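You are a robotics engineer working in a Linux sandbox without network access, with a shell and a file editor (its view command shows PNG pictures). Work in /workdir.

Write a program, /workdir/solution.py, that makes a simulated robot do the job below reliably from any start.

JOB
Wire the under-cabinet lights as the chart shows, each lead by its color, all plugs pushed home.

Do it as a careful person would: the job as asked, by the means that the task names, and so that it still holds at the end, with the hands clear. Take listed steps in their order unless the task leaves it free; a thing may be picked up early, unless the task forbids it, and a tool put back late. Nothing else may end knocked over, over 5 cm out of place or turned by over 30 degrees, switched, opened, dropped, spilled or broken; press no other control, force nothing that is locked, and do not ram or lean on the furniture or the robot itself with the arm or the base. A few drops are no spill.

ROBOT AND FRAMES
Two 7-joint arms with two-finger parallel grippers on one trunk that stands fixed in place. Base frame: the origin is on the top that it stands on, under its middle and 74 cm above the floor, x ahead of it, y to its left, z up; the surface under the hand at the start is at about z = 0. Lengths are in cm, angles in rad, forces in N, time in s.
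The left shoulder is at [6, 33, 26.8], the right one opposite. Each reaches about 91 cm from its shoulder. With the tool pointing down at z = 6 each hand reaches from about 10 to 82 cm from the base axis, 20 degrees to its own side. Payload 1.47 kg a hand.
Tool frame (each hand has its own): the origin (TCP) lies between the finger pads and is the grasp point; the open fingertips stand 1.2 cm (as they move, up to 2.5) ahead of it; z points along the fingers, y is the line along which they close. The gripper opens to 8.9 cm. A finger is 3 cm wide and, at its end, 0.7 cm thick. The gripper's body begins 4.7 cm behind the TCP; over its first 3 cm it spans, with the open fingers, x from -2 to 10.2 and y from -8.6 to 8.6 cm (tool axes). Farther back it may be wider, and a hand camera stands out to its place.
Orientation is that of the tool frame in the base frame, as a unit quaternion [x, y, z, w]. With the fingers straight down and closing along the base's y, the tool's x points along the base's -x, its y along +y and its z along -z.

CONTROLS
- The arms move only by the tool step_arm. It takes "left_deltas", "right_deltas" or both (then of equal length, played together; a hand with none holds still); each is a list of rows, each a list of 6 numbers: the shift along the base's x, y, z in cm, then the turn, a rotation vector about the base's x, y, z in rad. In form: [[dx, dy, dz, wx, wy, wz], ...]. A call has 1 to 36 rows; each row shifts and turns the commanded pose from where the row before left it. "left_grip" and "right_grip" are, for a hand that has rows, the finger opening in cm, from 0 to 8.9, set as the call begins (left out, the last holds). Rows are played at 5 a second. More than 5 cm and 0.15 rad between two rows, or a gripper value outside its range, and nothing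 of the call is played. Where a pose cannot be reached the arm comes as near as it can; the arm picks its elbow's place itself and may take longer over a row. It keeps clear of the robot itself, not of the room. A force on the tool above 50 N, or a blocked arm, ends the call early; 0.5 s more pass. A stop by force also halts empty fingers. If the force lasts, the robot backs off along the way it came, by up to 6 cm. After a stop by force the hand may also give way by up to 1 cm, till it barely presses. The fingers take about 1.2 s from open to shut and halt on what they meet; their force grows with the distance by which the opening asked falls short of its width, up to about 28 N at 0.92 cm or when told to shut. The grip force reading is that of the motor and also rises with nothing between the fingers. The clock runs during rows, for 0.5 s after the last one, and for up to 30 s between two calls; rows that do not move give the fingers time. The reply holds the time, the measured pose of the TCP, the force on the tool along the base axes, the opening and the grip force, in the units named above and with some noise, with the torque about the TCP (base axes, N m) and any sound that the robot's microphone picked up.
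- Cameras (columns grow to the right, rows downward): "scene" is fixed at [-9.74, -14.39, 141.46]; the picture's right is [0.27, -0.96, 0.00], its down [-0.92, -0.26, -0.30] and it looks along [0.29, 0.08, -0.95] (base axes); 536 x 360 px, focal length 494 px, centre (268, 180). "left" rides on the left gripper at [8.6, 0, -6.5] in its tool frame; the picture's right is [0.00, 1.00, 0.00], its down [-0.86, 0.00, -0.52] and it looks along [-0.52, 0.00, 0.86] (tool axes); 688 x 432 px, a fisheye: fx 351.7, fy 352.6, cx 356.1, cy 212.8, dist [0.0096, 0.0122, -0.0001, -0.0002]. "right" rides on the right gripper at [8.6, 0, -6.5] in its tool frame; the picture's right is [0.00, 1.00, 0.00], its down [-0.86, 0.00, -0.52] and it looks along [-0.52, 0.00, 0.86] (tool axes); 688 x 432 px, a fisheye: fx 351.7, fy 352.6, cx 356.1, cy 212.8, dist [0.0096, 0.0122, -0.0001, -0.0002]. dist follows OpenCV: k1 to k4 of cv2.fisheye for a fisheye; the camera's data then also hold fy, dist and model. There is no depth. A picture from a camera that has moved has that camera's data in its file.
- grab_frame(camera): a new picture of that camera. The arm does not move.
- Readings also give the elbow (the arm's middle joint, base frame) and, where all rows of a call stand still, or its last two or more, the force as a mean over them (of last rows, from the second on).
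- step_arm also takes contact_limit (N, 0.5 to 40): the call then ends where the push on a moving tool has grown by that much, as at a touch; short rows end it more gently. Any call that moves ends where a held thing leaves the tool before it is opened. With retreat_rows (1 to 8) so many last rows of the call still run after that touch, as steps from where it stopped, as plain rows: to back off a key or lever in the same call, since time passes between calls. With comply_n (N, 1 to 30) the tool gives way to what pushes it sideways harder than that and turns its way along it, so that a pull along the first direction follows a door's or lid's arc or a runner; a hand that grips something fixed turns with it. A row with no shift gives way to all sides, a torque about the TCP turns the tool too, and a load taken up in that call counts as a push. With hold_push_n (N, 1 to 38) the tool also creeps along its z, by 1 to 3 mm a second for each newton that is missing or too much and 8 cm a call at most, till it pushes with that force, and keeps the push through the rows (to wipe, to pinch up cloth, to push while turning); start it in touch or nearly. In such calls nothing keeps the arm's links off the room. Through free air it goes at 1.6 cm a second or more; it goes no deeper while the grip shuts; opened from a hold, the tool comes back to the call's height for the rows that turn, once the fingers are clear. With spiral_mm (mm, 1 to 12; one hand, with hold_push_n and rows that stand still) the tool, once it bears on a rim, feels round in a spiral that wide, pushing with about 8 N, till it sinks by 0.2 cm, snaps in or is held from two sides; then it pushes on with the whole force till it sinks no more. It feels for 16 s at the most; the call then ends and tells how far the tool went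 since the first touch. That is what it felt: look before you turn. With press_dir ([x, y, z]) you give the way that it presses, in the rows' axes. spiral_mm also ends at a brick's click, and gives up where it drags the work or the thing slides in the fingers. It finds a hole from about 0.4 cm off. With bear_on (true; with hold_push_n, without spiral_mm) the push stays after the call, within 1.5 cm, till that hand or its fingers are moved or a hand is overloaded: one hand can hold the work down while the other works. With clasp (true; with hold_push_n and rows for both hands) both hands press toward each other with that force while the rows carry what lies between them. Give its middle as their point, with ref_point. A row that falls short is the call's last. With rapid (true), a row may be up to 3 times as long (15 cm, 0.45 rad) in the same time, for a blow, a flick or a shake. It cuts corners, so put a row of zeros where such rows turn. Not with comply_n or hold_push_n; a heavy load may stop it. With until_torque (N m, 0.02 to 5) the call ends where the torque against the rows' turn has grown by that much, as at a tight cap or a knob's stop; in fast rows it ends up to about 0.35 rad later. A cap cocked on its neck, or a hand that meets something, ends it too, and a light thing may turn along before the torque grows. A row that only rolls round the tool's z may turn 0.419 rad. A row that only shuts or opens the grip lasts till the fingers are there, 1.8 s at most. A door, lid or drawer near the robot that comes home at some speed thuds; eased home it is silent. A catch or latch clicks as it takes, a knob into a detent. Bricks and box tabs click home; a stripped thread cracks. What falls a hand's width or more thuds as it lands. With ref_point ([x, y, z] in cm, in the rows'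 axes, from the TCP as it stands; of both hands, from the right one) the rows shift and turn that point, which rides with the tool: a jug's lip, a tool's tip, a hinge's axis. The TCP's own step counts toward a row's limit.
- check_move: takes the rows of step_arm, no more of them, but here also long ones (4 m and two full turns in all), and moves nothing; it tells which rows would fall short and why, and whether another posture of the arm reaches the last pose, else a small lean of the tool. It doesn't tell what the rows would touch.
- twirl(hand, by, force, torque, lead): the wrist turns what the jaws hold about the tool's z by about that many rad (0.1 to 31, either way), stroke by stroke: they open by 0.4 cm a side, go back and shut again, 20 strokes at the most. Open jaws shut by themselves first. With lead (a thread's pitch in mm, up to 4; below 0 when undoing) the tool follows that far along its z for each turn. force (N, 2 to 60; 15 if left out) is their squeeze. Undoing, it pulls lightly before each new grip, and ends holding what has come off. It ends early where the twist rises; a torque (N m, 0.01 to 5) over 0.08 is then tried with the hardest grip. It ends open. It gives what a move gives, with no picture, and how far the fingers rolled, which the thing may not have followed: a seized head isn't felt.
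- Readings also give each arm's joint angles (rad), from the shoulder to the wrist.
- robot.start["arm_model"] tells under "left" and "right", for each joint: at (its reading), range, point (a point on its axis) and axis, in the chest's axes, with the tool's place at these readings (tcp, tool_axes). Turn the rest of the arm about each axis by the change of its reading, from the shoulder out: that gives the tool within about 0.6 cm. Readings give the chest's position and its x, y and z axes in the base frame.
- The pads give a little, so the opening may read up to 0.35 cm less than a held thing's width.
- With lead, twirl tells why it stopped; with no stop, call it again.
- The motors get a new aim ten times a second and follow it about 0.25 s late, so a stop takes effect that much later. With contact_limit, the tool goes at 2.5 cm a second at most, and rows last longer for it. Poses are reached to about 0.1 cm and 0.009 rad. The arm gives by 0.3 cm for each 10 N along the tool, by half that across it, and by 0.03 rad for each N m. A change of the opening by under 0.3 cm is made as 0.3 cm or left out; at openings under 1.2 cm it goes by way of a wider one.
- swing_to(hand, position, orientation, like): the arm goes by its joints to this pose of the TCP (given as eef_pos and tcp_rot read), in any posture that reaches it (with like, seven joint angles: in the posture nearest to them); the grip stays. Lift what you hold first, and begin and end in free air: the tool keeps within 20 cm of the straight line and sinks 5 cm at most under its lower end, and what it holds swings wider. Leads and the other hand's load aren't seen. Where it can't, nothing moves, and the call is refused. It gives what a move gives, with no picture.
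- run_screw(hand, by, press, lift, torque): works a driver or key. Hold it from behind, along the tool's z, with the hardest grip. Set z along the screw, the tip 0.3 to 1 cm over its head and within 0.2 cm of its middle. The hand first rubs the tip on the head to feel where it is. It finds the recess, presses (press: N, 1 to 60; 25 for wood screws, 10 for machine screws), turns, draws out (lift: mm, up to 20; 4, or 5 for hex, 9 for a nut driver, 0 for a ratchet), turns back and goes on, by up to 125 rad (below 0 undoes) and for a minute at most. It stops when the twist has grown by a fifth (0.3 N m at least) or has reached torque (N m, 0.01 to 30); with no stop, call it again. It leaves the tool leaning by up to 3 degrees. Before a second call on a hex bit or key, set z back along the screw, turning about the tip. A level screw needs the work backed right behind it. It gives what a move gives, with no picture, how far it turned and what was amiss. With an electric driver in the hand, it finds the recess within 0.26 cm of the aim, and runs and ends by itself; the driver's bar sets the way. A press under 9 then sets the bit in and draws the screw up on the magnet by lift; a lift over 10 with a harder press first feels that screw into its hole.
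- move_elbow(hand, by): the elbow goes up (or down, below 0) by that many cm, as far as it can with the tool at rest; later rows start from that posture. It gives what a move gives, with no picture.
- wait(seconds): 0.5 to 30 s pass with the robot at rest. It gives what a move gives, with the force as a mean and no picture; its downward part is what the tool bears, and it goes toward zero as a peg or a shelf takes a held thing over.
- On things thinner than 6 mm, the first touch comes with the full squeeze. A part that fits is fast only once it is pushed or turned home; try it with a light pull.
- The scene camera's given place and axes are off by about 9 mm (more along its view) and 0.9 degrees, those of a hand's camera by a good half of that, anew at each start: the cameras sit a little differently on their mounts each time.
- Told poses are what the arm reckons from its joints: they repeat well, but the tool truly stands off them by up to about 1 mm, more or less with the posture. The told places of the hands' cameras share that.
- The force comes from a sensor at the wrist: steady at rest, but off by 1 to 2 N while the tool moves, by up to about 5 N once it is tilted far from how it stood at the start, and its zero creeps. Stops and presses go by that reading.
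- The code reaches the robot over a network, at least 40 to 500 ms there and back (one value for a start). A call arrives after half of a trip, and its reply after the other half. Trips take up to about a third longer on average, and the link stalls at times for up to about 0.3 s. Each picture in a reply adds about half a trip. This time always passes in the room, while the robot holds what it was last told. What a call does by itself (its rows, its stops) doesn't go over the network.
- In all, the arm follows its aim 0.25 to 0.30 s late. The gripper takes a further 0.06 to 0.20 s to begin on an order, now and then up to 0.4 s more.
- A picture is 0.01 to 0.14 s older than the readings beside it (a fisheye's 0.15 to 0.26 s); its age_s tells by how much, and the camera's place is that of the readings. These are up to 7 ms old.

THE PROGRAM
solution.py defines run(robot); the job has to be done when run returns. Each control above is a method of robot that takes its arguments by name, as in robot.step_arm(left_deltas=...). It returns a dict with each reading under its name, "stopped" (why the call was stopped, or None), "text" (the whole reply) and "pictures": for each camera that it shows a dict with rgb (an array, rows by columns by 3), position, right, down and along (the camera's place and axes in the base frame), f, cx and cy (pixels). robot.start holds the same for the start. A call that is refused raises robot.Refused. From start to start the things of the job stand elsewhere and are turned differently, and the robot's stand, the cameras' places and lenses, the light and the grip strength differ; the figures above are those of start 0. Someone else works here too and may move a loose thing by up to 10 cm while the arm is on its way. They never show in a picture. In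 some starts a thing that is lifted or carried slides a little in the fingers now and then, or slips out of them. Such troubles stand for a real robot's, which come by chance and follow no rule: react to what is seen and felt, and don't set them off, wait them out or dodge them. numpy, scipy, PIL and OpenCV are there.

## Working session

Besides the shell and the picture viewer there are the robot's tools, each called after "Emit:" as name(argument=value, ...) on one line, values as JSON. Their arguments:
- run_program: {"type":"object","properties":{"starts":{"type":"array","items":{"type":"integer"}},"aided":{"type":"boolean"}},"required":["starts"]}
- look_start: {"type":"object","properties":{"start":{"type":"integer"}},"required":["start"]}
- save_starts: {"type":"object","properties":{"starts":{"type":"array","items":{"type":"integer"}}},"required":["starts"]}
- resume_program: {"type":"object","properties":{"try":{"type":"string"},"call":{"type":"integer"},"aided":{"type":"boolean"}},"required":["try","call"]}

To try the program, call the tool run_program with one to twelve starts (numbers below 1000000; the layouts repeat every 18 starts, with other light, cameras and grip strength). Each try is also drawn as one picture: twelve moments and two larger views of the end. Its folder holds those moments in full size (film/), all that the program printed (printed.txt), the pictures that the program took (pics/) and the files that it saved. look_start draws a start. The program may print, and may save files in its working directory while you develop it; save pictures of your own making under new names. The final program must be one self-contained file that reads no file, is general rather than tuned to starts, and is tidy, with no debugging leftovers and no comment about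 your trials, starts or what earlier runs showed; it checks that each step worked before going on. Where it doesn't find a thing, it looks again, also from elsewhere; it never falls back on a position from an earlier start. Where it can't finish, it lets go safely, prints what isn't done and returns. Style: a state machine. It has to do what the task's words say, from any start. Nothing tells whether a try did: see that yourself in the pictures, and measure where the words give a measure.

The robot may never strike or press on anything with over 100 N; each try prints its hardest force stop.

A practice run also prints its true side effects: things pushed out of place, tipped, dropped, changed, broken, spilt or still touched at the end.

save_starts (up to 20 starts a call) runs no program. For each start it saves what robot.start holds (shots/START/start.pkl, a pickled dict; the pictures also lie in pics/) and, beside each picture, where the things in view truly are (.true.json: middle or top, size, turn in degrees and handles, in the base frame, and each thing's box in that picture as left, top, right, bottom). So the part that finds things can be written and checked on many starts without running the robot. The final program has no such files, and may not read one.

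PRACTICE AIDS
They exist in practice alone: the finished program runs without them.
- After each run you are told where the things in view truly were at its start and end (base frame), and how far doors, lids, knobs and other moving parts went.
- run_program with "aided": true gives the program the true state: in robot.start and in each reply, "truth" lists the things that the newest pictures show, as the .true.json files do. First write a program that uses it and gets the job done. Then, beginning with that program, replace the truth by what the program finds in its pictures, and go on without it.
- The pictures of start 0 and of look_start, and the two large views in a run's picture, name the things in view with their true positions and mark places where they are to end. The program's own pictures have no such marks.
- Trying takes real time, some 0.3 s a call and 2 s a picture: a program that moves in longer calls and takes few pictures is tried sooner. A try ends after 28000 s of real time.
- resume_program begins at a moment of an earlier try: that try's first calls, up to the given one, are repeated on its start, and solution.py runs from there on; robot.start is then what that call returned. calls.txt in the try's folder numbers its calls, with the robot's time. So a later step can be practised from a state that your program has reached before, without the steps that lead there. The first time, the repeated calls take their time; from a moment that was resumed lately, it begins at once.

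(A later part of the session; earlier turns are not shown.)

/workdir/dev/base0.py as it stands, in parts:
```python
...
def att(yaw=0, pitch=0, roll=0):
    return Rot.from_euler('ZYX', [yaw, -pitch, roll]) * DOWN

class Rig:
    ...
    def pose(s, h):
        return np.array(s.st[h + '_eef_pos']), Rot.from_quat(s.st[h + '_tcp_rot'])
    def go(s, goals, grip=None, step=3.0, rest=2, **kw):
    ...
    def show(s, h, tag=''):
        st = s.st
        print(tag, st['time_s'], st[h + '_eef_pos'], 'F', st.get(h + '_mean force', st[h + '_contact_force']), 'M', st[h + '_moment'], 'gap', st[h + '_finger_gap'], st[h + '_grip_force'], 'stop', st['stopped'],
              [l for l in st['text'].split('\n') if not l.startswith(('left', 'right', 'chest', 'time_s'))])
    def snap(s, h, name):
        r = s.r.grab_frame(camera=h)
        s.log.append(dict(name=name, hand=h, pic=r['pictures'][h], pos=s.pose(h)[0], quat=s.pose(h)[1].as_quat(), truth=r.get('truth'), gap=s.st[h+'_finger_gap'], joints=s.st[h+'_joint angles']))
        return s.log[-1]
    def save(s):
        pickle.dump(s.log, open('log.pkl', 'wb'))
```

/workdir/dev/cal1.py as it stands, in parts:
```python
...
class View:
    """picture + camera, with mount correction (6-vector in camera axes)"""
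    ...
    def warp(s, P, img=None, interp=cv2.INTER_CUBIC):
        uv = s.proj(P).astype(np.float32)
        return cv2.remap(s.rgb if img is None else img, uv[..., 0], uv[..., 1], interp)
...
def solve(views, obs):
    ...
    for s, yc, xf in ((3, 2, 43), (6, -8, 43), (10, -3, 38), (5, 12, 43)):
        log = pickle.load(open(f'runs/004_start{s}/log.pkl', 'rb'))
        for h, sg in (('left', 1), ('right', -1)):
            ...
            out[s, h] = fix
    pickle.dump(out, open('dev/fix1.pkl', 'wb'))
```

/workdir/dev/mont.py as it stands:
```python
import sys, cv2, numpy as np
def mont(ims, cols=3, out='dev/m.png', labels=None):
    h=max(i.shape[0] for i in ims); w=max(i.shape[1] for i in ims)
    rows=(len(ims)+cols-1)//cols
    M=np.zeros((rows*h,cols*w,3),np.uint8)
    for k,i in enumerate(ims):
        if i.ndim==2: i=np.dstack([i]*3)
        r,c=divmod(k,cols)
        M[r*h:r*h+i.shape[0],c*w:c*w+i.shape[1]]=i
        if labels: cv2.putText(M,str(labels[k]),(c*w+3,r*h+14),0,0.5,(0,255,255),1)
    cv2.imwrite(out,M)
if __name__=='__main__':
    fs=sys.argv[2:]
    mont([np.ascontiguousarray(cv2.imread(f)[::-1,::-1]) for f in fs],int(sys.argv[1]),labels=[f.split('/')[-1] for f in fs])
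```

View /workdir/dev/m.png

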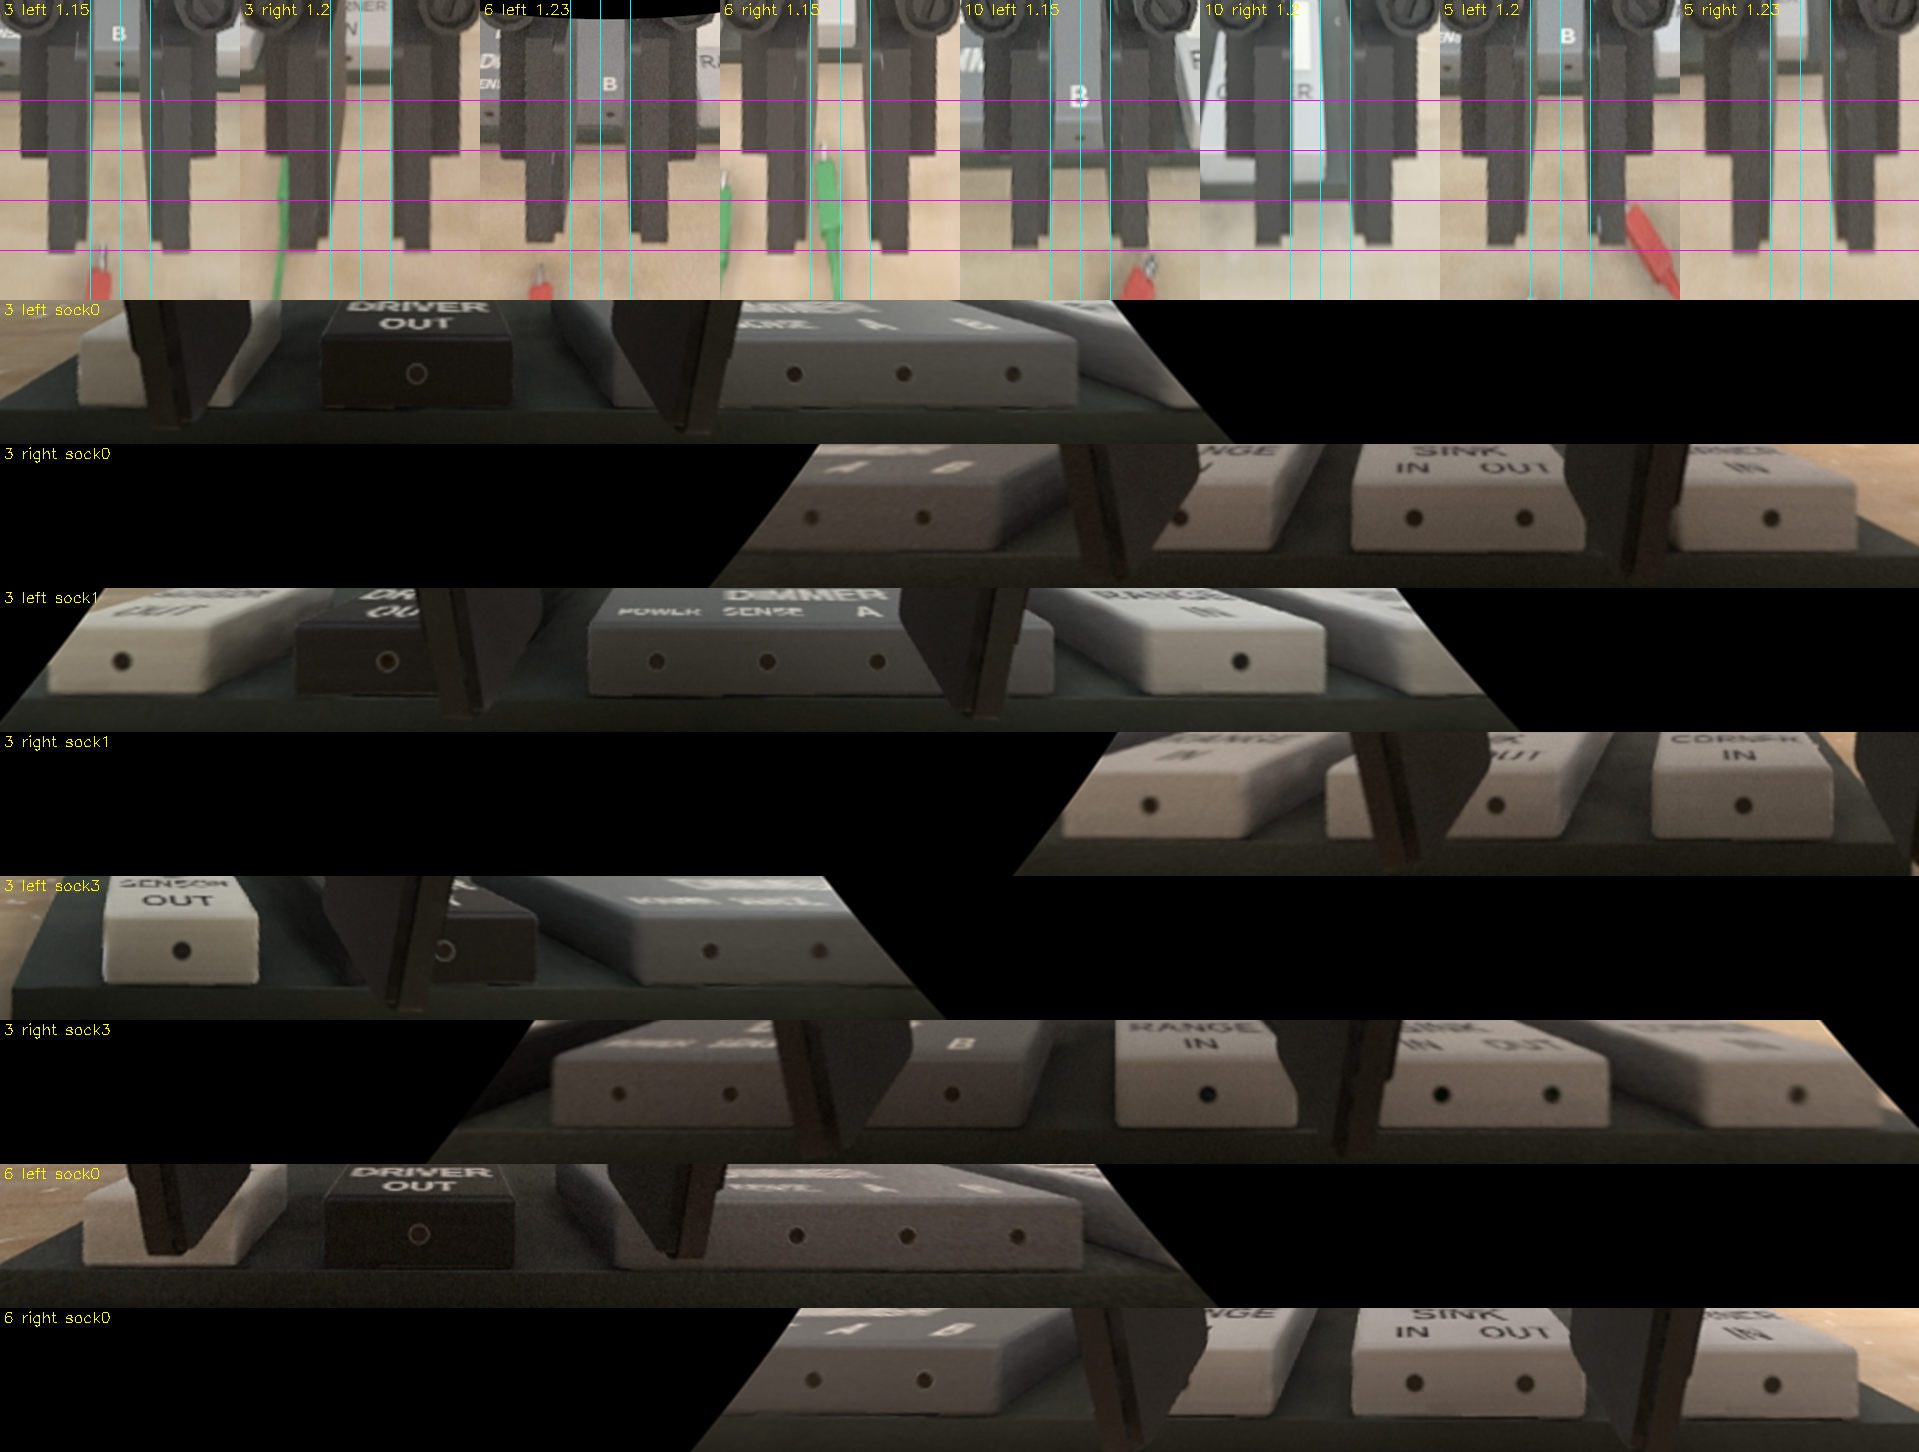

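```bash
cd /workdir; cat > dev/sock1.py <<'EOF'
import sys; sys.path.insert(0,'dev')
from mont import mont
from cal1 import *
def ring_score(img,res,r=0.33):
    g=np.log(img.astype(np.float32)+12); g=cv2.GaussianBlur(g,(0,0),0.045/res)
    out=[]
    for a in np.arange(16)*np.pi/8:
        sh=lambda rr: cv2.warpAffine(g,np.float32([[1,0,rr/res*np.cos(a)],[0,1,rr/res*np.sin(a)]]),g.shape[::-1],flags=cv2.INTER_LINEAR|cv2.WARP_INVERSE_MAP,borderMode=cv2.BORDER_REPLICATE)
        out.append(sh(r+0.08)-sh(r-0.1))
    out=np.array(out)
    return out.mean(0)-0.5*out.std(0)
if __name__=='__main__':
    np.set_printoptions(precision=2, suppress=True, linewidth=200)
    F=pickle.load(open('dev/fix1.pkl','rb'))
    for s,yc,xf in ((3,2,43),(6,-8,43),(10,-3,38),(5,12,43)):
        log=pickle.load(open(f'runs/004_start{s}/log.pkl','rb'))
        for h in ('left','right'):
            det=[]
            for e in log:
                if e['hand']==h and (e['name'].startswith('sock') or e['name'] in('cal5','cal0')):
                    v=View(e['pic'],F[s,h]); res=0.03
                    zs=np.arange(4.5,1.5,-res); ys=np.arange(yc+40,yc-40,-res)
                    Z,Y=np.meshgrid(zs,ys,indexing='ij'); P=np.dstack([np.full_like(Z,xf),Y,Z])
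                    sc=ring_score(v.warp(P,cv2.cvtColor(v.rgb,cv2.COLOR_RGB2GRAY)),res)
                    mx=cv2.dilate(sc,np.ones((41,41)))
                    for r,c in zip(*np.nonzero((sc==mx)&(sc>0.06))):
                        d=P[r,c]-v.c
                        if abs(d[1])<18: det.append((P[r,c],v.c,d/np.linalg.norm(d),sc[r,c],e['name']))
            det.sort(key=lambda d:-d[0][1]); groups=[]
            for d in det:
                if groups and abs(groups[-1][-1][0][1]-d[0][1])<1: groups[-1].append(d)
                else: groups.append([d])
            print(s,h)
            for g in groups:
                if len(g)<3: continue
                Q=[np.eye(3)-np.outer(d[2],d[2]) for d in g]; X=np.linalg.solve(sum(Q),sum(q@d[1] for q,d in zip(Q,g)))
                print('   ',X-[xf,yc,0],'res',np.array([np.linalg.norm(q@(X-d[1])) for q,d in zip(Q,g)]),'sc',np.array([d[3] for d in g]))
EOF
python3 dev/sock1.py
python3 - <<'EOF'
import sys; sys.path.insert(0,'dev')
from mont import mont
from cal1 import *
F=pickle.load(open('dev/fix1.pkl','rb'))
ims=[]
for s,h in((3,'left'),(6,'right')):
  log=pickle.load(open(f'runs/004_start{s}/log.pkl','rb'))
  for e in log:
    if e['hand']!=h: continue
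    v=View(e['pic'],F[s,h])
    for t in e['truth']:
        if 'plug' in t['name']:
            c=np.array(t['centre']); d=c-v.c
            if np.linalg.norm(d)<19 and abs(d[1])<6:
                a=np.radians(t['yaw']+90); u=np.array([np.cos(a),np.sin(a),0]); w=np.array([-u[1],u[0],0])
                A,B=np.meshgrid(np.arange(3.5,-3.5,-0.02),np.arange(1.6,-1.6,-0.02),indexing='ij')
                im=v.warp(c+A[...,None]*u+B[...,None]*w)[...,::-1].copy()
                for k in range(-3,4): cv2.line(im,(0,int(175+50*k)),(20,int(175+50*k)),(255,0,255),1)
                cv2.putText(im,str(np.round(-d,1)),(0,12),0,0.4,(0,0,0),1)
                ims.append(im)
mont(ims[:12],12)
EOF
```

```text
3 left
    [-0.38 35.86  3.46] res [0.3  0.56 0.08 0.71 1.1  0.86 0.95 0.18 1.11 1.5 ] sc [0.08 0.07 0.22 0.08 0.21 0.08 0.13 0.08 0.07 0.06]
    [-1.1  32.42  3.42] res [1.36 1.28 0.24 0.32 0.49 0.14 0.22 0.87 1.36] sc [0.08 0.14 0.09 0.51 0.08 0.73 0.82 0.12 0.09]
    [ 0.18 28.79  2.82] res [1.71 1.22 0.94 1.79 1.51 0.72 0.47 0.39 0.3  0.15 0.84 0.98 2.1  2.58] sc [0.08 0.1  0.11 0.1  0.09 0.1  0.09 0.09 0.09 0.11 0.08 0.06 0.06 0.06]
    [ 0.41 22.91  2.71] res [1.4  0.69 0.91 0.46 0.35 0.3  0.87 0.86 1.12] sc [0.11 0.13 0.09 0.35 0.16 0.18 0.06 0.18 0.07]
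    [-0.62 17.38  3.67] res [2.55 2.04 2.07 1.86 1.86 1.01 1.59 2.32 0.97 0.46 0.49 1.1  0.77 0.69 1.68 1.69 1.85 1.67 1.9  2.09 2.12] sc [0.06 0.1  0.11 0.1  0.09 0.12 0.07 0.1  0.13 0.08 0.11 0.1  0.09 0.1  0.12 0.1  0.07 0.07 0.06 0.14 0.07]
    [-0.58 10.23  3.02] res [2.19 2.01 2.02 1.3  1.37 1.71 1.63 0.71 1.02 1.08 1.14 2.11 1.91 2.04 1.93 2.03 1.75] sc [0.41 0.41 0.24 0.11 0.11 0.09 0.07 0.06 0.09 0.07 0.08 0.06 0.42 0.48 0.41 0.24 0.57]
    [-1.3   4.04  3.74] res [1.3  0.17 0.21 0.41 0.45 1.6 ] sc [0.07 0.43 0.5  0.44 0.22 0.08]
    [-0.3  -0.16  3.49] res [0.44 0.32 0.68] sc [0.1  0.52 0.08]
    [-1.12 -4.69  3.32] res [0.87 0.55 0.46 0.74] sc [0.12 0.1  0.12 0.11]
    [-17.88   2.17  12.09] res [0. 0. 0.] sc [0.14 0.06 0.06]
    [-17.88   2.17  12.09] res [0. 0. 0.] sc [0.06 0.06 0.18]
3 right
    [-0.25 -6.18  3.29] res [0.94 0.57 0.35 0.23 1.12 1.17 0.95 0.33 0.67 1.44] sc [0.09 0.07 0.06 0.08 0.08 0.11 0.11 0.1  0.11 0.11]
    [ -0.87 -10.14   3.26] res [1.05 0.24 0.18 0.12 1.14 1.49 0.19] sc [0.06 0.36 0.56 0.43 0.07 0.1  0.85]
    [  0.07 -16.01   2.89] res [2.86 1.98 2.45 2.32 2.34 2.04 2.01 2.3  1.94 2.05 1.66 1.88 1.66 1.47 0.38 0.35 0.91 0.21 0.47 0.81 0.74 0.22 1.09 0.82 0.57 0.35 1.46 0.71 1.58 1.52 1.92 1.68 2.05 2.4  2.87 2.82 2.94 2.6  2.99
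 2.86] sc [0.11 0.11 0.11 0.07 0.08 0.06 0.07 0.07 0.09 0.09 0.07 0.1  0.07 0.1  0.11 0.14 0.07 0.1  0.08 0.06 0.08 0.09 0.1  0.14 0.08 0.09 0.07 0.1  0.06 0.15 0.07 0.1  0.08 0.08 0.39 0.57 0.68 0.1  0.1
 0.92]
    [ -1.34 -26.08   3.91] res [3.96 3.37 4.49 3.26 1.8  2.45 3.06 3.05 3.09 2.04 2.86 1.56 1.62 1.31 1.09 1.48 1.34 0.54 0.62 0.95 1.03 0.64 0.71 0.9  0.88 2.15 1.38 0.84 0.94 1.69 1.56 2.36 1.59 2.12 2.88 3.43 2.25 2.15 2.06
 2.59 4.28 5.38] sc [0.06 0.08 0.06 0.11 0.66 0.66 0.6  0.39 0.64 0.07 0.69 0.08 0.09 0.08 0.09 0.1  0.1  0.07 0.1  0.08 0.09 0.08 0.09 0.08 0.07 0.13 0.11 0.11 0.11 0.07 0.08 0.07 0.1  0.06 0.06 0.07 0.08 0.11 0.16
 0.12 0.1  0.06]
    [ -0.8  -32.36   2.97] res [0.82 1.01 0.36 0.36 0.35 0.38 0.36] sc [0.06 0.1  0.7  0.64 0.51 0.33 0.63]
    [ -0.33 -36.38   3.81] res [0.48 0.67 0.77 0.77 1.21 0.15 0.28 0.94 1.13] sc [0.07 0.08 0.06 0.08 0.07 0.13 0.07 0.07 0.1 ]
6 left
    [-2.08 31.54  4.05] res [2.78 3.56 3.11 2.53 2.27 2.32 3.89 4.02 4.01 4.13 1.63 3.4  1.53 0.66 2.45 1.29 1.23 0.53 0.94 0.36 1.08 1.63 1.44 0.59 0.94 1.42 1.29 2.43 1.46 2.29 2.92 2.91 3.11 2.08 1.76 3.34 3.39 3.64 3.88
 4.04 3.08] sc [0.06 0.11 0.17 0.07 0.18 0.06 0.12 0.06 0.07 0.07 0.08 0.1  0.09 0.06 0.09 0.12 0.1  0.21 0.54 0.73 0.87 0.1  0.09 0.1  0.28 0.08 0.11 0.08 0.1  0.14 0.1  0.1  0.14 0.06 0.08 0.1  0.1  0.08 0.08
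 0.1  0.08]
    [-0.02 20.52  2.81] res [5.49 5.48 5.31 5.47 4.3  4.54 3.96 3.52 3.68 3.36 2.56 2.03 2.07 2.   1.54 1.32 1.72 1.35 0.95 0.74 1.01 0.98 0.84 0.87 0.52 1.53 1.67 1.44 1.55 1.78 1.64 1.51 1.79 1.44 1.95 2.2  2.75 2.6  3.98
 4.87 4.   5.08 4.95 5.13 5.3  5.21] sc [0.08 0.07 0.09 0.09 0.08 0.08 0.07 0.18 0.09 0.06 0.1  0.31 0.22 0.2  0.08 0.84 0.08 0.09 0.1  0.07 0.07 0.07 0.07 0.07 0.12 0.12 0.06 0.06 0.08 0.06 0.09 0.06 0.13 0.13 0.13 0.12 0.07 0.11 0.12
 0.19 0.12 0.08 0.06 0.09 0.07 0.1 ]
    [-0.75 12.36  3.15] res [1.54 1.3  1.6  1.   0.31 0.69 1.05 0.23 1.01 0.97 0.17 0.2  0.88 0.49 1.45 1.29] sc [0.08 0.09 0.06 0.08 0.08 0.18 0.07 0.46 0.11 0.15 0.48 0.29 0.22 0.12 0.08 0.09]
    [-0.1   7.36  2.32] res [1.21 0.95 0.8  0.48 0.34 0.65 0.6  1.1  1.74] sc [0.46 0.47 0.09 0.44 0.27 0.61 0.06 0.07 0.09]
    [-0.08  3.85  2.43] res [1.   0.82 0.62 0.59 0.53 0.38] sc [0.07 0.07 0.42 0.52 0.51 0.27]
    [-2.89  1.7   4.48] res [1.66 1.1  1.67 0.71 0.22 1.73 0.76 0.84 1.37] sc [0.09 0.06 0.06 0.16 0.1  0.52 0.13 0.09 0.1 ]
    [-0.3  -4.74  3.09] res [1.11 0.93 0.29 0.89 0.94] sc [0.13 0.12 0.12 0.12 0.09]
    [-2.62 -6.58  3.42] res [0.45 0.68 1.27 0.48 0.39 1.91 0.78] sc [0.22 0.06 0.09 0.06 0.21 0.11 0.06]
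    [-17.69   1.86  10.65] res [0. 0. 0.] sc [0.08 0.8  0.09]
6 right
    [-17.52  -6.13  12.45] res [0. 0. 0. 0.] sc [0.07 0.51 0.06 0.08]
    [-17.52  -6.13  12.45] res [0. 0. 0.] sc [0.06 0.08 0.11]
    [ 0.09 -6.3   3.17] res [0.52 0.41 0.66 1.18 0.91 0.37 0.82 0.95 1.75] sc [0.08 0.09 0.07 0.1  0.13 0.1  0.09 0.1  0.13]
    [ -0.81 -10.18   3.78] res [0.1  0.26 0.35 0.47 1.08] sc [0.5  0.75 0.1  0.68 0.1 ]
    [ -0.07 -13.64   2.73] res [2.05 1.48 0.66 0.82 1.44 0.55 0.54 0.16 0.25 0.27 0.61 1.05 1.1  0.94 0.76] sc [0.09 0.06 0.1  0.11 0.11 0.08 0.09 0.08 0.08 0.08 0.1  0.08 0.1  0.09 0.07]
    [ -1.52 -23.13   3.99] res [4.95 7.61 6.89 6.72 6.58 6.57 6.87 6.98 6.71 6.81 6.96 4.21 6.18 5.53 5.19 3.92 3.39 3.15 4.26 4.24 4.3  2.68 4.16 2.19 1.37 1.29 1.33 0.5  1.5  0.58 1.1  0.36 1.8  0.25 0.46 0.4  1.68 0.82 2.64
 2.54 1.96 3.41 2.89 2.68 2.08 3.02 2.15 2.56 3.15 3.34 3.56 4.18 5.25 3.44 4.23 3.58 4.76 3.97 4.74 5.67 4.79 6.11 4.75 4.47 4.79 5.17 7.25 7.28 8.05] sc [0.18 0.07 0.09 0.09 0.1  0.07 0.1  0.13 0.08 0.08 0.07 0.07 0.08 0.1  0.1  0.11 0.1  0.08 0.52 0.77 0.71 0.1  0.81 0.13 0.07 0.06 0.07 0.06 0.08 0.83 0.1  0.78 0.08 0.75 0.5  0.65 0.07 0.86 0.09
 0.1  0.08 0.08 0.09 0.1  0.07 0.08 0.09 0.11 0.08 0.07 0.07 0.08 0.11 0.09 0.1  0.11 0.06 0.11 0.07 0.09 0.09 0.07 0.1  0.07 0.12 0.09 0.06 0.1  0.09]
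    [ -0.48 -32.6    2.89] res [0.37 0.26 0.95 0.14 0.05 0.21] sc [0.69 0.84 0.07 0.7  0.44 0.69]
    [ -0.45 -36.31   3.72] res [0.8  0.73 0.89 0.89 1.06 0.27 0.97 0.62 1.29] sc [0.11 0.08 0.06 0.08 0.07 0.19 0.08 0.07 0.11]
10 left
    [-3.   30.34  5.12] res [3.39 4.06 3.59 2.89 3.21 3.19 2.81 2.92 2.7  5.17 4.41 3.53 2.42 4.49 2.01 3.86 1.71 1.16 1.45 0.81 0.7  2.47 2.3  0.42 1.24 1.66 2.22 2.2  0.76 0.85 0.31 2.48 2.19 2.62 2.88 2.73 3.17 2.78 4.32
 1.6  4.85 2.39 5.9  5.17 5.89 3.68 4.1 ] sc [0.07 0.08 0.08 0.22 0.08 0.07 0.06 0.07 0.1  0.08 0.14 0.1  0.07 0.11 0.09 0.08 0.07 0.14 0.56 0.29 0.74 0.86 0.07 0.08 0.11 0.09 0.1  0.11 0.08 0.1  0.08 0.1  0.07 0.1  0.1  0.11 0.07 0.09 0.08
 0.08 0.07 0.11 0.09 0.08 0.07 0.16 0.14]
    [-0.34 20.64  3.26] res [2.86 2.36 1.73 1.88 1.92 1.66 1.84 0.98 1.25 1.08 0.91 0.5  1.05 1.57 1.64 1.69 1.55 1.5  1.71 1.91 1.25 1.67 2.07 2.  ] sc [0.06 0.06 0.24 0.11 0.15 0.24 0.08 0.07 0.06 0.07 0.08 0.08 0.07 0.08 0.11 0.08 0.1  0.1  0.06 0.13 0.12 0.07 0.14 0.07]
    [ 0.42 15.23  2.44] res [1.4  1.45 0.05 1.87 0.07 0.4  0.71 1.05 1.08 1.46] sc [0.09 0.1  0.06 0.15 0.11 0.07 0.14 0.07 0.06 0.07]
    [-0.68 12.13  3.5 ] res [1.17 1.45 0.5  1.33 0.74 0.28 1.1  0.32 0.29 1.02 0.64 1.43 1.8  1.31] sc [0.13 0.08 0.11 0.07 0.08 0.36 0.06 0.44 0.34 0.12 0.11 0.11 0.14 0.07]
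    [-0.7   8.65  2.88] res [1.49 1.6  0.89 1.81 0.89 0.65 0.61 0.63 0.54 0.68 1.43 0.89] sc [0.08 0.07 0.06 0.06 0.08 0.46 0.46 0.47 0.68 0.26 0.07 0.08]
    [-0.47  4.    2.43] res [1.33 1.38 0.6  0.72 0.73 0.72 0.55 0.86 1.43] sc [0.07 0.07 0.09 0.41 0.55 0.46 0.26 0.07 0.08]
    [-1.61  0.55  4.16] res [1.18 0.75 0.83 0.68 0.48 1.18] sc [0.12 0.09 0.06 0.57 0.11 0.1 ]
    [-1.61 -7.29  3.66] res [2.16 1.06 1.78 0.8  1.36 0.09 0.87 1.66 1.19 1.6  1.64] sc [0.1  0.12 0.06 0.09 0.08 0.1  0.18 0.14 0.07 0.06 0.87]
    [-18.85   2.31  12.97] res [0. 0. 0. 0. 0.] sc [0.08 0.08 0.08 0.12 0.15]
10 right
    [-18.85  -5.49  12.1 ] res [0. 0. 0.] sc [0.06 0.47 0.07]
    [-0.31 -3.6   3.05] res [0.44 0.34 0.74] sc [0.07 0.06 0.06]
    [-0.33 -6.28  3.63] res [0.72 0.24 0.49 0.39 0.22 0.91 0.8  0.89] sc [0.09 0.08 0.08 0.11 0.09 0.09 0.1  0.1 ]
    [-1.05 -9.48  3.39] res [1.49 2.35 1.83 0.78 1.08 0.16 0.92 0.72 0.68 0.42 1.78 2.15] sc [0.06 0.06 0.24 0.09 0.13 0.14 0.11 0.42 0.66 0.66 0.07 0.1 ]
    [ -0.07 -14.01   2.91] res [0.85 1.04 1.52 0.69 0.87 0.2  0.39 0.12 0.68 0.8  1.1  0.66] sc [0.08 0.08 0.13 0.09 0.09 0.08 0.07 0.07 0.08 0.09 0.08 0.07]
    [ -0.04 -19.19   3.02] res [3.16 2.93 2.76 3.16 3.09 3.13 2.92 2.9  2.9  3.23 2.85 1.95 1.93 1.48 0.51 1.28 0.43 0.32 0.2  0.06 1.25 0.96 1.34 1.46 1.98 1.95 2.41 3.27 2.85 3.59 3.76 3.78 3.96 3.97 3.94] sc [0.12 0.09 0.16 0.08 0.09 0.09 0.08 0.07 0.07 0.08 0.1  0.08 0.16 0.06 1.06 0.08 0.46 0.61 0.65 0.85 0.24 0.09 0.08 0.06 0.13 0.18 0.1  0.06 0.76 0.9  0.1  0.06 0.6  0.46 0.63]
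    [  0.02 -25.86   2.93] res [1.46 0.93 1.46 0.92 1.27 0.9  0.55 0.36 0.1  0.19 0.78 0.64 0.66 0.87] sc [0.06 0.08 0.09 0.08 0.08 0.1  0.07 0.09 0.09 0.1  0.06 0.07 0.06 0.06]
    [ -0.2  -28.59   3.15] res [1.49 1.45 1.08 1.06 0.6  0.58 0.31 1.04 0.68 1.09 1.07 1.   1.2  0.78 1.73] sc [0.06 0.16 0.13 0.11 0.1  0.07 0.08 0.06 0.06 0.11 0.09 0.14 0.13 0.14 0.07]
    [ -0.55 -32.49   2.8 ] res [0.93 0.84 0.37 0.4  0.34 0.28 0.38] sc [0.07 0.1  0.69 0.68 0.56 0.39 0.7 ]
    [ -0.64 -36.     3.18] res [2.07 1.48 2.02 1.3  1.4  1.48 0.59 0.35 0.51 0.86 0.4  1.18 2.04 2.  ] sc [0.07 0.07 0.07 0.07 0.08 0.12 0.07 0.07 0.06 0.17 0.06 0.07 0.13 0.09]
    [-18.75 -29.61  12.06] res [0. 0. 0.] sc [0.06 0.11 0.07]
5 left
    [-0.63 35.75  3.47] res [0.98 0.44 0.3  0.72 0.19 1.18 0.41 1.21 1.12] sc [0.06 0.06 0.09 0.1  0.21 0.08 0.08 0.21 0.11]
    [-2.73 28.71  5.32] res [2.51 1.88 2.11 1.77 1.37 0.86 0.92 0.08 1.79 0.64 1.24 0.69 1.54 1.62 1.21 1.96 1.68 1.72] sc [0.47 0.87 0.72 0.1  0.25 0.13 0.23 0.11 0.1  0.09 0.1  0.11 0.1  0.08 0.08 0.08 0.07 0.08]
    [-0.52 25.96  3.87] res [0.6  0.22 0.25 0.17] sc [0.06 0.09 0.07 0.08]
    [ 1.39 21.4   2.24] res [2.56 2.09 2.17 1.47 1.37 1.14 0.56 0.64 1.24 0.81 2.26 2.47 1.04 1.55 1.59 1.54] sc [0.07 0.1  0.21 0.15 0.15 0.06 0.08 0.07 0.1  0.13 0.06 0.09 0.07 0.16 0.08 0.11]
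    [-1.02 13.93  4.02] res [2.85 2.05 1.67 2.7  2.4  2.32 2.1  1.88 0.79 1.8  2.01 1.74 1.13 1.74 1.97 1.38 0.91 0.34 0.9  1.01 1.28 1.97 1.86 1.75 1.35 1.92 1.1  1.3  1.31 1.43 2.43 2.25 1.86 2.63 2.93 4.43] sc [0.15 0.12 0.1  0.14 0.14 0.09 0.08 0.07 0.12 0.1  0.09 0.08 0.16 0.07 0.09 0.06 0.13 0.21 0.07 0.11 0.08 0.06 0.16 0.39 0.08 0.16 0.14 0.34 0.24 0.1  0.17 0.09 0.07 0.08 0.06 0.06]
    [-0.43  8.18  2.97] res [0.14 0.16 0.17 0.19 0.14 0.22 0.99] sc [0.45 0.45 0.42 0.4  0.25 0.42 0.08]
    [-0.67  4.1   2.75] res [2.08 0.9  0.49 0.49 0.5  0.54 0.56 0.52 0.75 0.52 1.06] sc [0.1  0.06 0.47 0.45 0.51 0.37 0.35 0.24 0.06 0.09 0.06]
    [-1.68  0.41  3.78] res [1.3  0.94 0.51 0.36 0.03 1.27 1.21] sc [0.13 0.14 0.51 0.53 0.08 0.12 0.08]
    [-2.38 -1.63  5.22] res [0.24 0.25 0.49] sc [0.09 0.07 0.17]
    [-14.14   0.69   9.8 ] res [1.48 0.49 1.37 4.61 1.12 1.04 1.08 0.79 0.91 0.93 4.03 0.76 1.04 1.25 0.59 1.29 0.43 1.44 0.23 0.32 1.42 0.22 1.62 0.17 1.72 0.23 1.82 2.05 1.98] sc [0.14 0.14 0.18 0.11 0.08 0.15 0.11 0.11 0.15 0.1  0.07 0.09 0.11 0.17 0.07 0.09 0.08 0.8  0.74 0.07 0.07 0.07 0.07 0.07 0.07 0.09 0.07 0.07 0.16]
5 right
    [-1.64 -4.4   3.02] res [0.47 0.14 0.49] sc [0.07 0.06 0.08]
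    [-1.15 -6.92  4.83] res [0.64 0.66 0.82 0.47] sc [0.07 0.06 0.11 0.09]
    [ -1.37 -10.81   3.94] res [0.53 0.42 1.48 1.09] sc [0.28 0.48 0.06 0.09]
    [ -0.06 -13.89   2.57] res [0.87 0.83 0.63 0.33 0.78 1.26] sc [0.09 0.06 0.1  0.08 0.07 0.09]
    [ -0.6  -16.32   3.72] res [0.14 0.96 0.32 0.28 0.54 0.46 0.92 0.99 1.19 1.08] sc [0.15 0.08 0.09 0.11 0.07 0.09 0.08 0.12 0.07 0.08]
    [ -1.11 -19.3    3.28] res [1.74 0.16 1.42 0.94 0.25 0.58 0.5  0.47 0.91 0.99 1.68 1.43] sc [0.09 0.56 0.09 0.09 0.08 0.31 0.54 0.64 0.14 0.08 0.1  0.07]
    [ -0.63 -23.15   3.65] res [0.41 1.13 0.39 0.36 0.96 0.19 0.3  0.35 0.64] sc [0.62 0.07 0.61 0.6  0.1  0.32 0.51 0.64 0.09]
    [ -0.4  -25.71   3.37] res [1.59 1.6  0.78 1.38 1.36 1.2  0.97 1.14 0.58 0.48 0.69 0.56 0.33 0.84 1.22 0.65 0.74] sc [0.07 0.06 0.14 0.11 0.09 0.1  0.09 0.07 0.07 0.06 0.09 0.1  0.08 0.06 0.1  0.07 0.07]
    [ -0.94 -28.75   3.48] res [1.64 0.45 0.99 1.28 0.58 0.66 0.69 0.5  0.11 0.86 1.3  0.8  0.41 0.39 1.63 1.28 2.27] sc [0.07 0.14 0.1  0.14 0.07 0.07 0.06 0.09 0.09 0.07 0.08 0.09 0.08 0.11 0.09 0.07 0.08]
    [ -0.18 -32.6    2.61] res [1.42 0.44 0.38 0.35 0.32 0.18 0.49 1.22] sc [0.06 0.57 0.63 0.56 0.46 0.27 0.58 0.1 ]
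    [ -0.18 -36.78   3.41] res [2.28 1.19 0.73 1.13 1.   0.32 0.39 0.69 0.97 0.54 1.3  1.22 2.31] sc [0.09 0.06 0.07 0.1  0.08 0.08 0.15 0.08 0.06 0.08 0.12 0.09 0.06]
```

View /workdir/dev/m.png

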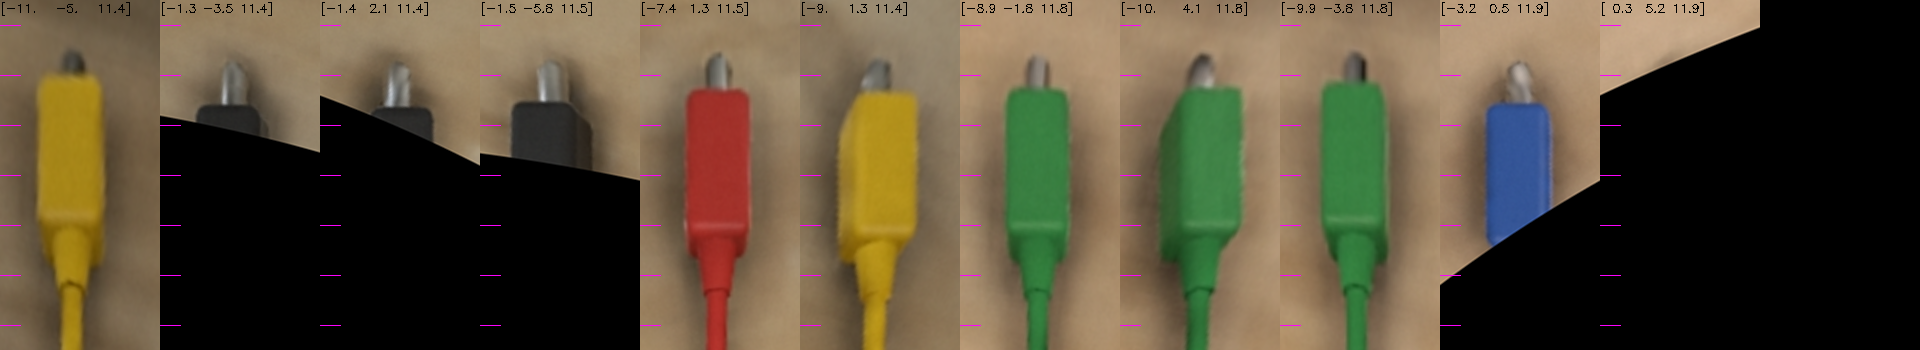

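```bash
cd /workdir; sed -i 's/return out.mean(0)-0.5\*out.std(0)/return np.sort(out,0)[:6].mean(0)/; s/(sc>0.06)/(sc>0.09)/' dev/sock1.py
python3 - <<'EOF'
import re
s=open('/workdir/dev/sock1.py').read()
s=s.replace("print('   ',X-[xf,yc,0],'res',np.array([np.linalg.norm(q@(X-d[1])) for q,d in zip(Q,g)]),'sc',np.array([d[3] for d in g]))","print('   ',X-[xf,yc,0],len(g),'res',max(np.linalg.norm(q@(X-d[1])) for q,d in zip(Q,g)).round(2),'sc',min(d[3] for d in g).round(2),max(d[3] for d in g).round(2))")
s=s.replace("zs=np.arange(4.5,1.5,-res)","zs=np.arange(3.9,1.9,-res)").replace("np.full_like(Z,xf)","np.full_like(Z,xf-0.5)").replace("((3,2,43),(6,-8,43),(10,-3,38),(5,12,43))","((3,2,43),(6,-8,43),(10,-3,38))")
open('/workdir/dev/sock1.py','w').write(s)
EOF
python3 dev/sock1.py | head -50
```

```text
3 left
    [-0.64 32.63  3.24] 3 res 0.04 sc 0.47 0.82
    [-0.73 22.58  3.32] 3 res 0.01 sc 0.09 0.26
    [-0.65 12.39  3.3 ] 3 res 0.06 sc 0.22 0.37
    [-0.61  8.19  3.29] 5 res 0.07 sc 0.22 0.51
    [-0.58  3.96  3.27] 4 res 0.05 sc 0.21 0.47
3 right
    [ -0.64 -10.     3.27] 4 res 0.05 sc 0.33 0.81
    [ -0.64 -18.92   3.27] 4 res 0.03 sc 0.37 0.85
    [ -0.66 -23.1    3.3 ] 6 res 0.04 sc 0.36 0.67
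    [ -0.65 -32.49   3.29] 5 res 0.05 sc 0.32 0.69
6 left
    [-0.2  32.44  2.93] 4 res 0.64 sc 0.16 0.87
    [-0.57 22.49  3.27] 3 res 0.04 sc 0.13 0.63
    [-0.04 12.12  2.76] 4 res 0.4 sc 0.12 0.43
    [-0.61  8.1   3.27] 5 res 0.08 sc 0.25 0.54
    [-0.62  3.92  3.26] 4 res 0.08 sc 0.25 0.48
6 right
    [-0.66 -9.95  3.32] 3 res 0.07 sc 0.48 0.71
    [ -0.62 -18.86   3.25] 4 res 0.07 sc 0.5 0.8
    [ -0.67 -23.04   3.3 ] 6 res 0.08 sc 0.46 0.84
    [ -0.65 -32.44   3.26] 5 res 0.06 sc 0.4 0.81
10 left
    [-0.53 32.51  3.23] 3 res 0.06 sc 0.51 0.85
    [-0.45 12.36  3.24] 3 res 0.04 sc 0.32 0.38
    [-0.4   8.17  3.21] 5 res 0.03 sc 0.24 0.61
    [-0.4   3.97  3.21] 4 res 0.04 sc 0.24 0.49
10 right
    [ -0.57 -10.02   3.24] 3 res 0.01 sc 0.4 0.65
    [ -0.55 -18.91   3.23] 5 res 0.04 sc 0.44 1.0
    [ -0.54 -23.11   3.22] 6 res 0.04 sc 0.44 0.82
    [ -0.55 -32.5    3.23] 5 res 0.02 sc 0.37 0.68
```

```bash
cd /workdir; cat dev/base0.py - > solution.py <<'EOF'

def run(robot):
    g = Rig(robot); h = 'left'
    def rows(d, n, **kw):
        g.st = robot.step_arm(**{h + '_deltas': [list(np.array(d) / n) + [0, 0, 0]] * n}, **kw)
    def exact(p, R):
        for _ in range(2): g.go({h: (p, R)})
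    def wait():
        g.st = robot.wait(seconds=0.5)
    g.go({'right': ([35, -30, 30], att())})
    for gap in (3.0, 1.2):
        g.go({h: ([35, 20, 4], att())}, grip=gap, rest=6)
        rows([0, 0, -2.5], 25, contact_limit=3); g.show(h, f'touch {gap}')
        wait(); g.show(h, '   ')
    g.go({h: ([35, 20, 6], att())}, grip=2.6)
    a = np.radians(20); u = np.array([np.cos(a), np.sin(a), 0]); c = np.array([26.5, 15.6, 0])
    R = att(a); p = c - 0.6 * u
    g.go({h: (p + [0, 0, 7], R)}); g.snap(h, 'above')
    exact(p + [0, 0, 2.7], R); g.snap(h, 'down')
    g.go({h: (p + [0, 0, 2.7], R)}, grip=0, rest=6); g.show(h, 'grip'); g.snap(h, 'grip')
    g.go({h: (p + [0, 0, 8], R)}); g.show(h, 'lift'); g.snap(h, 'lift')
    S = np.array([42.4, 24.5, 3.27]); tip = np.array([2.9, 0, -2.1])
    exact(S - tip - [1.5, 0, 0], att()); e = g.snap(h, 'front'); print([t for t in e['truth'] if t['name'] == 'black plug'])
    for dy, dz in ((0.5, 0), (0.3, 0), (0.2, 0), (0, 0.3), (0, 0.2), (0, -0.3), (0, -0.2), (0.1, 0), (0, 0)):
        exact(S - tip + [-0.5, dy, dz], att())
        rows([1.0, 0, 0], 20, contact_limit=3); g.show(h, f'try {dy} {dz}')
        wait(); g.show(h, '   ')
        g.snap(h, f'try {dy} {dz}')
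        rows([-1, 0, 0], 4)
    exact(S - tip + [-0.5, 0, 0], att())
    for k in range(14):
        rows([0.15, 0, 0], 2); g.show(h, 'push'); wait(); g.show(h, '    ')
        if g.st[h + '_mean force'][0] < -30: break
    e = g.snap(h, 'in'); print([t for t in e['truth'] if t['name'] == 'black plug'])
    p = g.pose(h)[0]
    rows([-0.3, 0, 0], 2); wait(); g.show(h, 'back')
    p = g.pose(h)[0]
    g.go({h: (p, att())}, grip=2.6, rest=6); g.snap(h, 'open')
    g.go({h: (p + [0, 0, 6], att())}); e = g.snap(h, 'up'); print([t for t in e['truth'] if t['name'] == 'black plug'])
    g.save()
EOF
```

```text
(no output)
```

Emit:
run_program(starts=[3], aided=true)

```text
start 3: the program ran to its end; ended at 152 s after 111 calls; force stops 0; side effects: none; picture: runs/005_start3/film.png
truly, at the start (base frame, cm): yellow lead middle [24.3, 28.2, 0.3]; yellow plug middle [34.1, 34.9, 0.6], turned -70.0 degrees; yellow plug middle [36.1, 29.2, 0.6], turned -70.0 degrees; black lead middle [15.6, 9.7, 0.3]; black plug middle [26.5, 15.6, 0.6], turned -70.0 degrees; black plug middle [26.6, 10.0, 0.6], turned -70.0 degrees; red lead middle [20.5, 2.6, 0.4]; red plug middle [32.5, 2.9, 0.6], turned -97.0 degrees; red plug middle [30.7, -2.7, 0.6], turned -105.0 degrees; blue lead middle [24.5, -8.0, 0.3]; blue plug middle [36.2, -8.5, 0.6], turned -108.0 degrees; blue plug middle [34.4, -14.3, 0.6], turned -108.0 degrees; green lead middle [25.9, -25.4, 0.3]; green plug middle [36.9, -21.4, 0.6], turned -85.0 degrees; green plug middle [37.5, -27.4, 0.6], turned -85.0 degrees; wiring chart middle [70.9, 2.0, 13.3], turned -90.0 degrees
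truly, at the end (base frame, cm): yellow lead middle [24.3, 28.3, 0.3]; yellow plug middle [34.1, 34.9, 0.6], turned -70.0 degrees; yellow plug middle [36.1, 29.2, 0.6], turned -70.0 degrees; black lead middle [26.4, 19.8, 1.1]; black plug middle [41.1, 24.5, 3.2], turned -90.0 degrees; black plug middle [31.7, 8.3, 0.7], turned -118.0 degrees; red lead middle [23.8, 8.9, 0.4]; red plug middle [33.3, 2.1, 0.6], turned -132.0 degrees; red plug middle [29.3, -1.6, 0.6], turned -138.0 degrees; blue lead middle [24.5, -8.0, 0.3]; blue plug middle [36.2, -8.5, 0.6], turned -108.0 degrees; blue plug middle [34.4, -14.3, 0.6], turned -108.0 degrees; green lead middle [25.9, -25.4, 0.3]; green plug middle [36.9, -21.4, 0.6], turned -85.0 degrees; green plug middle [37.5, -27.4, 0.6], turned -85.0 degrees; wiring chart middle [70.9, 2.0, 13.3], turned -90.0 degrees
, 0.65, -1.1] M [0.0, 0.06, 0.02] gap 1.25 27.6 stop None []
push 127.9 [39.76, 24.5, 5.28] F [-2.8, 1.4, -1.5] M [0.01, 0.09, 0.04] gap 1.25 27.5 stop None []
     129.0 [39.76, 24.5, 5.28] F [-2.83, 1.37, -1.53] M [0.04, 0.09, 0.04] gap 1.25 28.0 stop None []
push 130.1 [39.89, 24.51, 5.3] F [-5.2, 0.9, -0.2] M [0.01, 0.06, 0.03] gap 1.25 28.5 stop None []
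     131.1 [39.89, 24.51, 5.3] F [-5.09, 0.72, -0.2] M [0.07, 0.09, 0.03] gap 1.25 27.6 stop None []
push 132.2 [39.94, 24.51, 5.3] F [-6.7, 0.9, 0.9] M [0.02, 0.09, 0.02] gap 1.25 28.3 stop None []
     133.3 [39.94, 24.51, 5.3] F [-6.58, 0.73, 0.81] M [0.07, 0.1, 0.03] gap 1.25 28.1 stop None []
push 134.3 [40.03, 24.53, 5.3] F [-7.3, 0.1, 1.3] M [0.05, 0.11, 0.02] gap 1.25 28.1 stop None []
     135.4 [40.03, 24.53, 5.3] F [-7.52, 0.14, 1.36] M [0.03, 0.09, 0.02] gap 1.25 28.6 stop None []
push 136.4 [40.11, 24.55, 5.3] F [-9.9, -0.3, 2.8] M [0.04, 0.1, 0.01] gap 1.25 27.7 stop None []
     137.5 [40.11, 24.55, 5.3] F [-9.84, -0.24, 2.78] M [0.03, 0.14, 0.01] gap 1.25 27.9 stop None []
push 138.5 [40.14, 24.49, 5.31] F [-12.7, 1.0, 4.5] M [0.09, 0.09, 0.04] gap 1.25 27.5 stop None []
     139.6 [40.14, 24.49, 5.31] F [-12.5, 1.18, 4.63] M [0.06, 0.12, 0.04] gap 1.25 27.7 stop None []
push 140.7 [40.22, 24.5, 5.32] F [-15.2, 1.1, 5.9] M [0.04, 0.12, 0.04] gap 1.25 27.9 stop None []
     141.8 [40.22, 24.5, 5.32] F [-15.13, 1.03, 5.88] M [0.06, 0.12, 0.04] gap 1.25 27.4 stop None []
push 142.8 [40.62, 24.51, 5.29] F [-9.7, 0.5, 2.2] M [0.06, 0.12, 0.04] gap 1.25 27.7 stop None ['heard: snap']
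     143.9 [40.62, 24.51, 5.29] F [-9.49, 0.51, 2.15] M [0.05, 0.14, 0.04] gap 1.25 27.8 stop None []
push 144.9 [40.63, 24.51, 5.3] F [-14.0, 1.3, 5.4] M [0.07, 0.15, 0.07] gap 1.25 27.8 stop None []
     146.0 [40.63, 24.51, 5.3] F [-14.05, 1.33, 5.08] M [0.08, 0.13, 0.07] gap 1.25 28.0 stop None []
[{'name': 'black plug', 'centre': [41.1, 24.5, 3.2], 'size': [1.2, 1.2, 4.6], 'yaw': -90.0, 'tilt': 90, 'foot_top_z': [2.6, 3.8]}, {'name': 'black plug', 'centre': [31.7, 8.3, 0.6], 'size': [1.2, 1.2, 4.6], 'yaw': -118.0, 'tilt': 89, 'foot_top_z': [0.0, 1.3]}]
back 148.3 [40.62, 24.51, 5.29] F [-6.9, 0.68, 0.74] M [0.08, 0.14, 0.04] gap 1.25 27.6 stop None []
[{'name': 'black plug', 'centre': [41.1, 24.5, 3.2], 'size': [1.2, 1.2, 4.6], 'yaw': -90.0, 'tilt': 90, 'foot_top_z': [2.6, 3.8]}, {'name': 'black plug', 'centre': [31.7, 8.3, 0.7], 'size': [1.2, 1.2, 4.6], 'yaw': -118.0, 'tilt': 89, 'foot_top_z': [0.0, 1.3]}]
```

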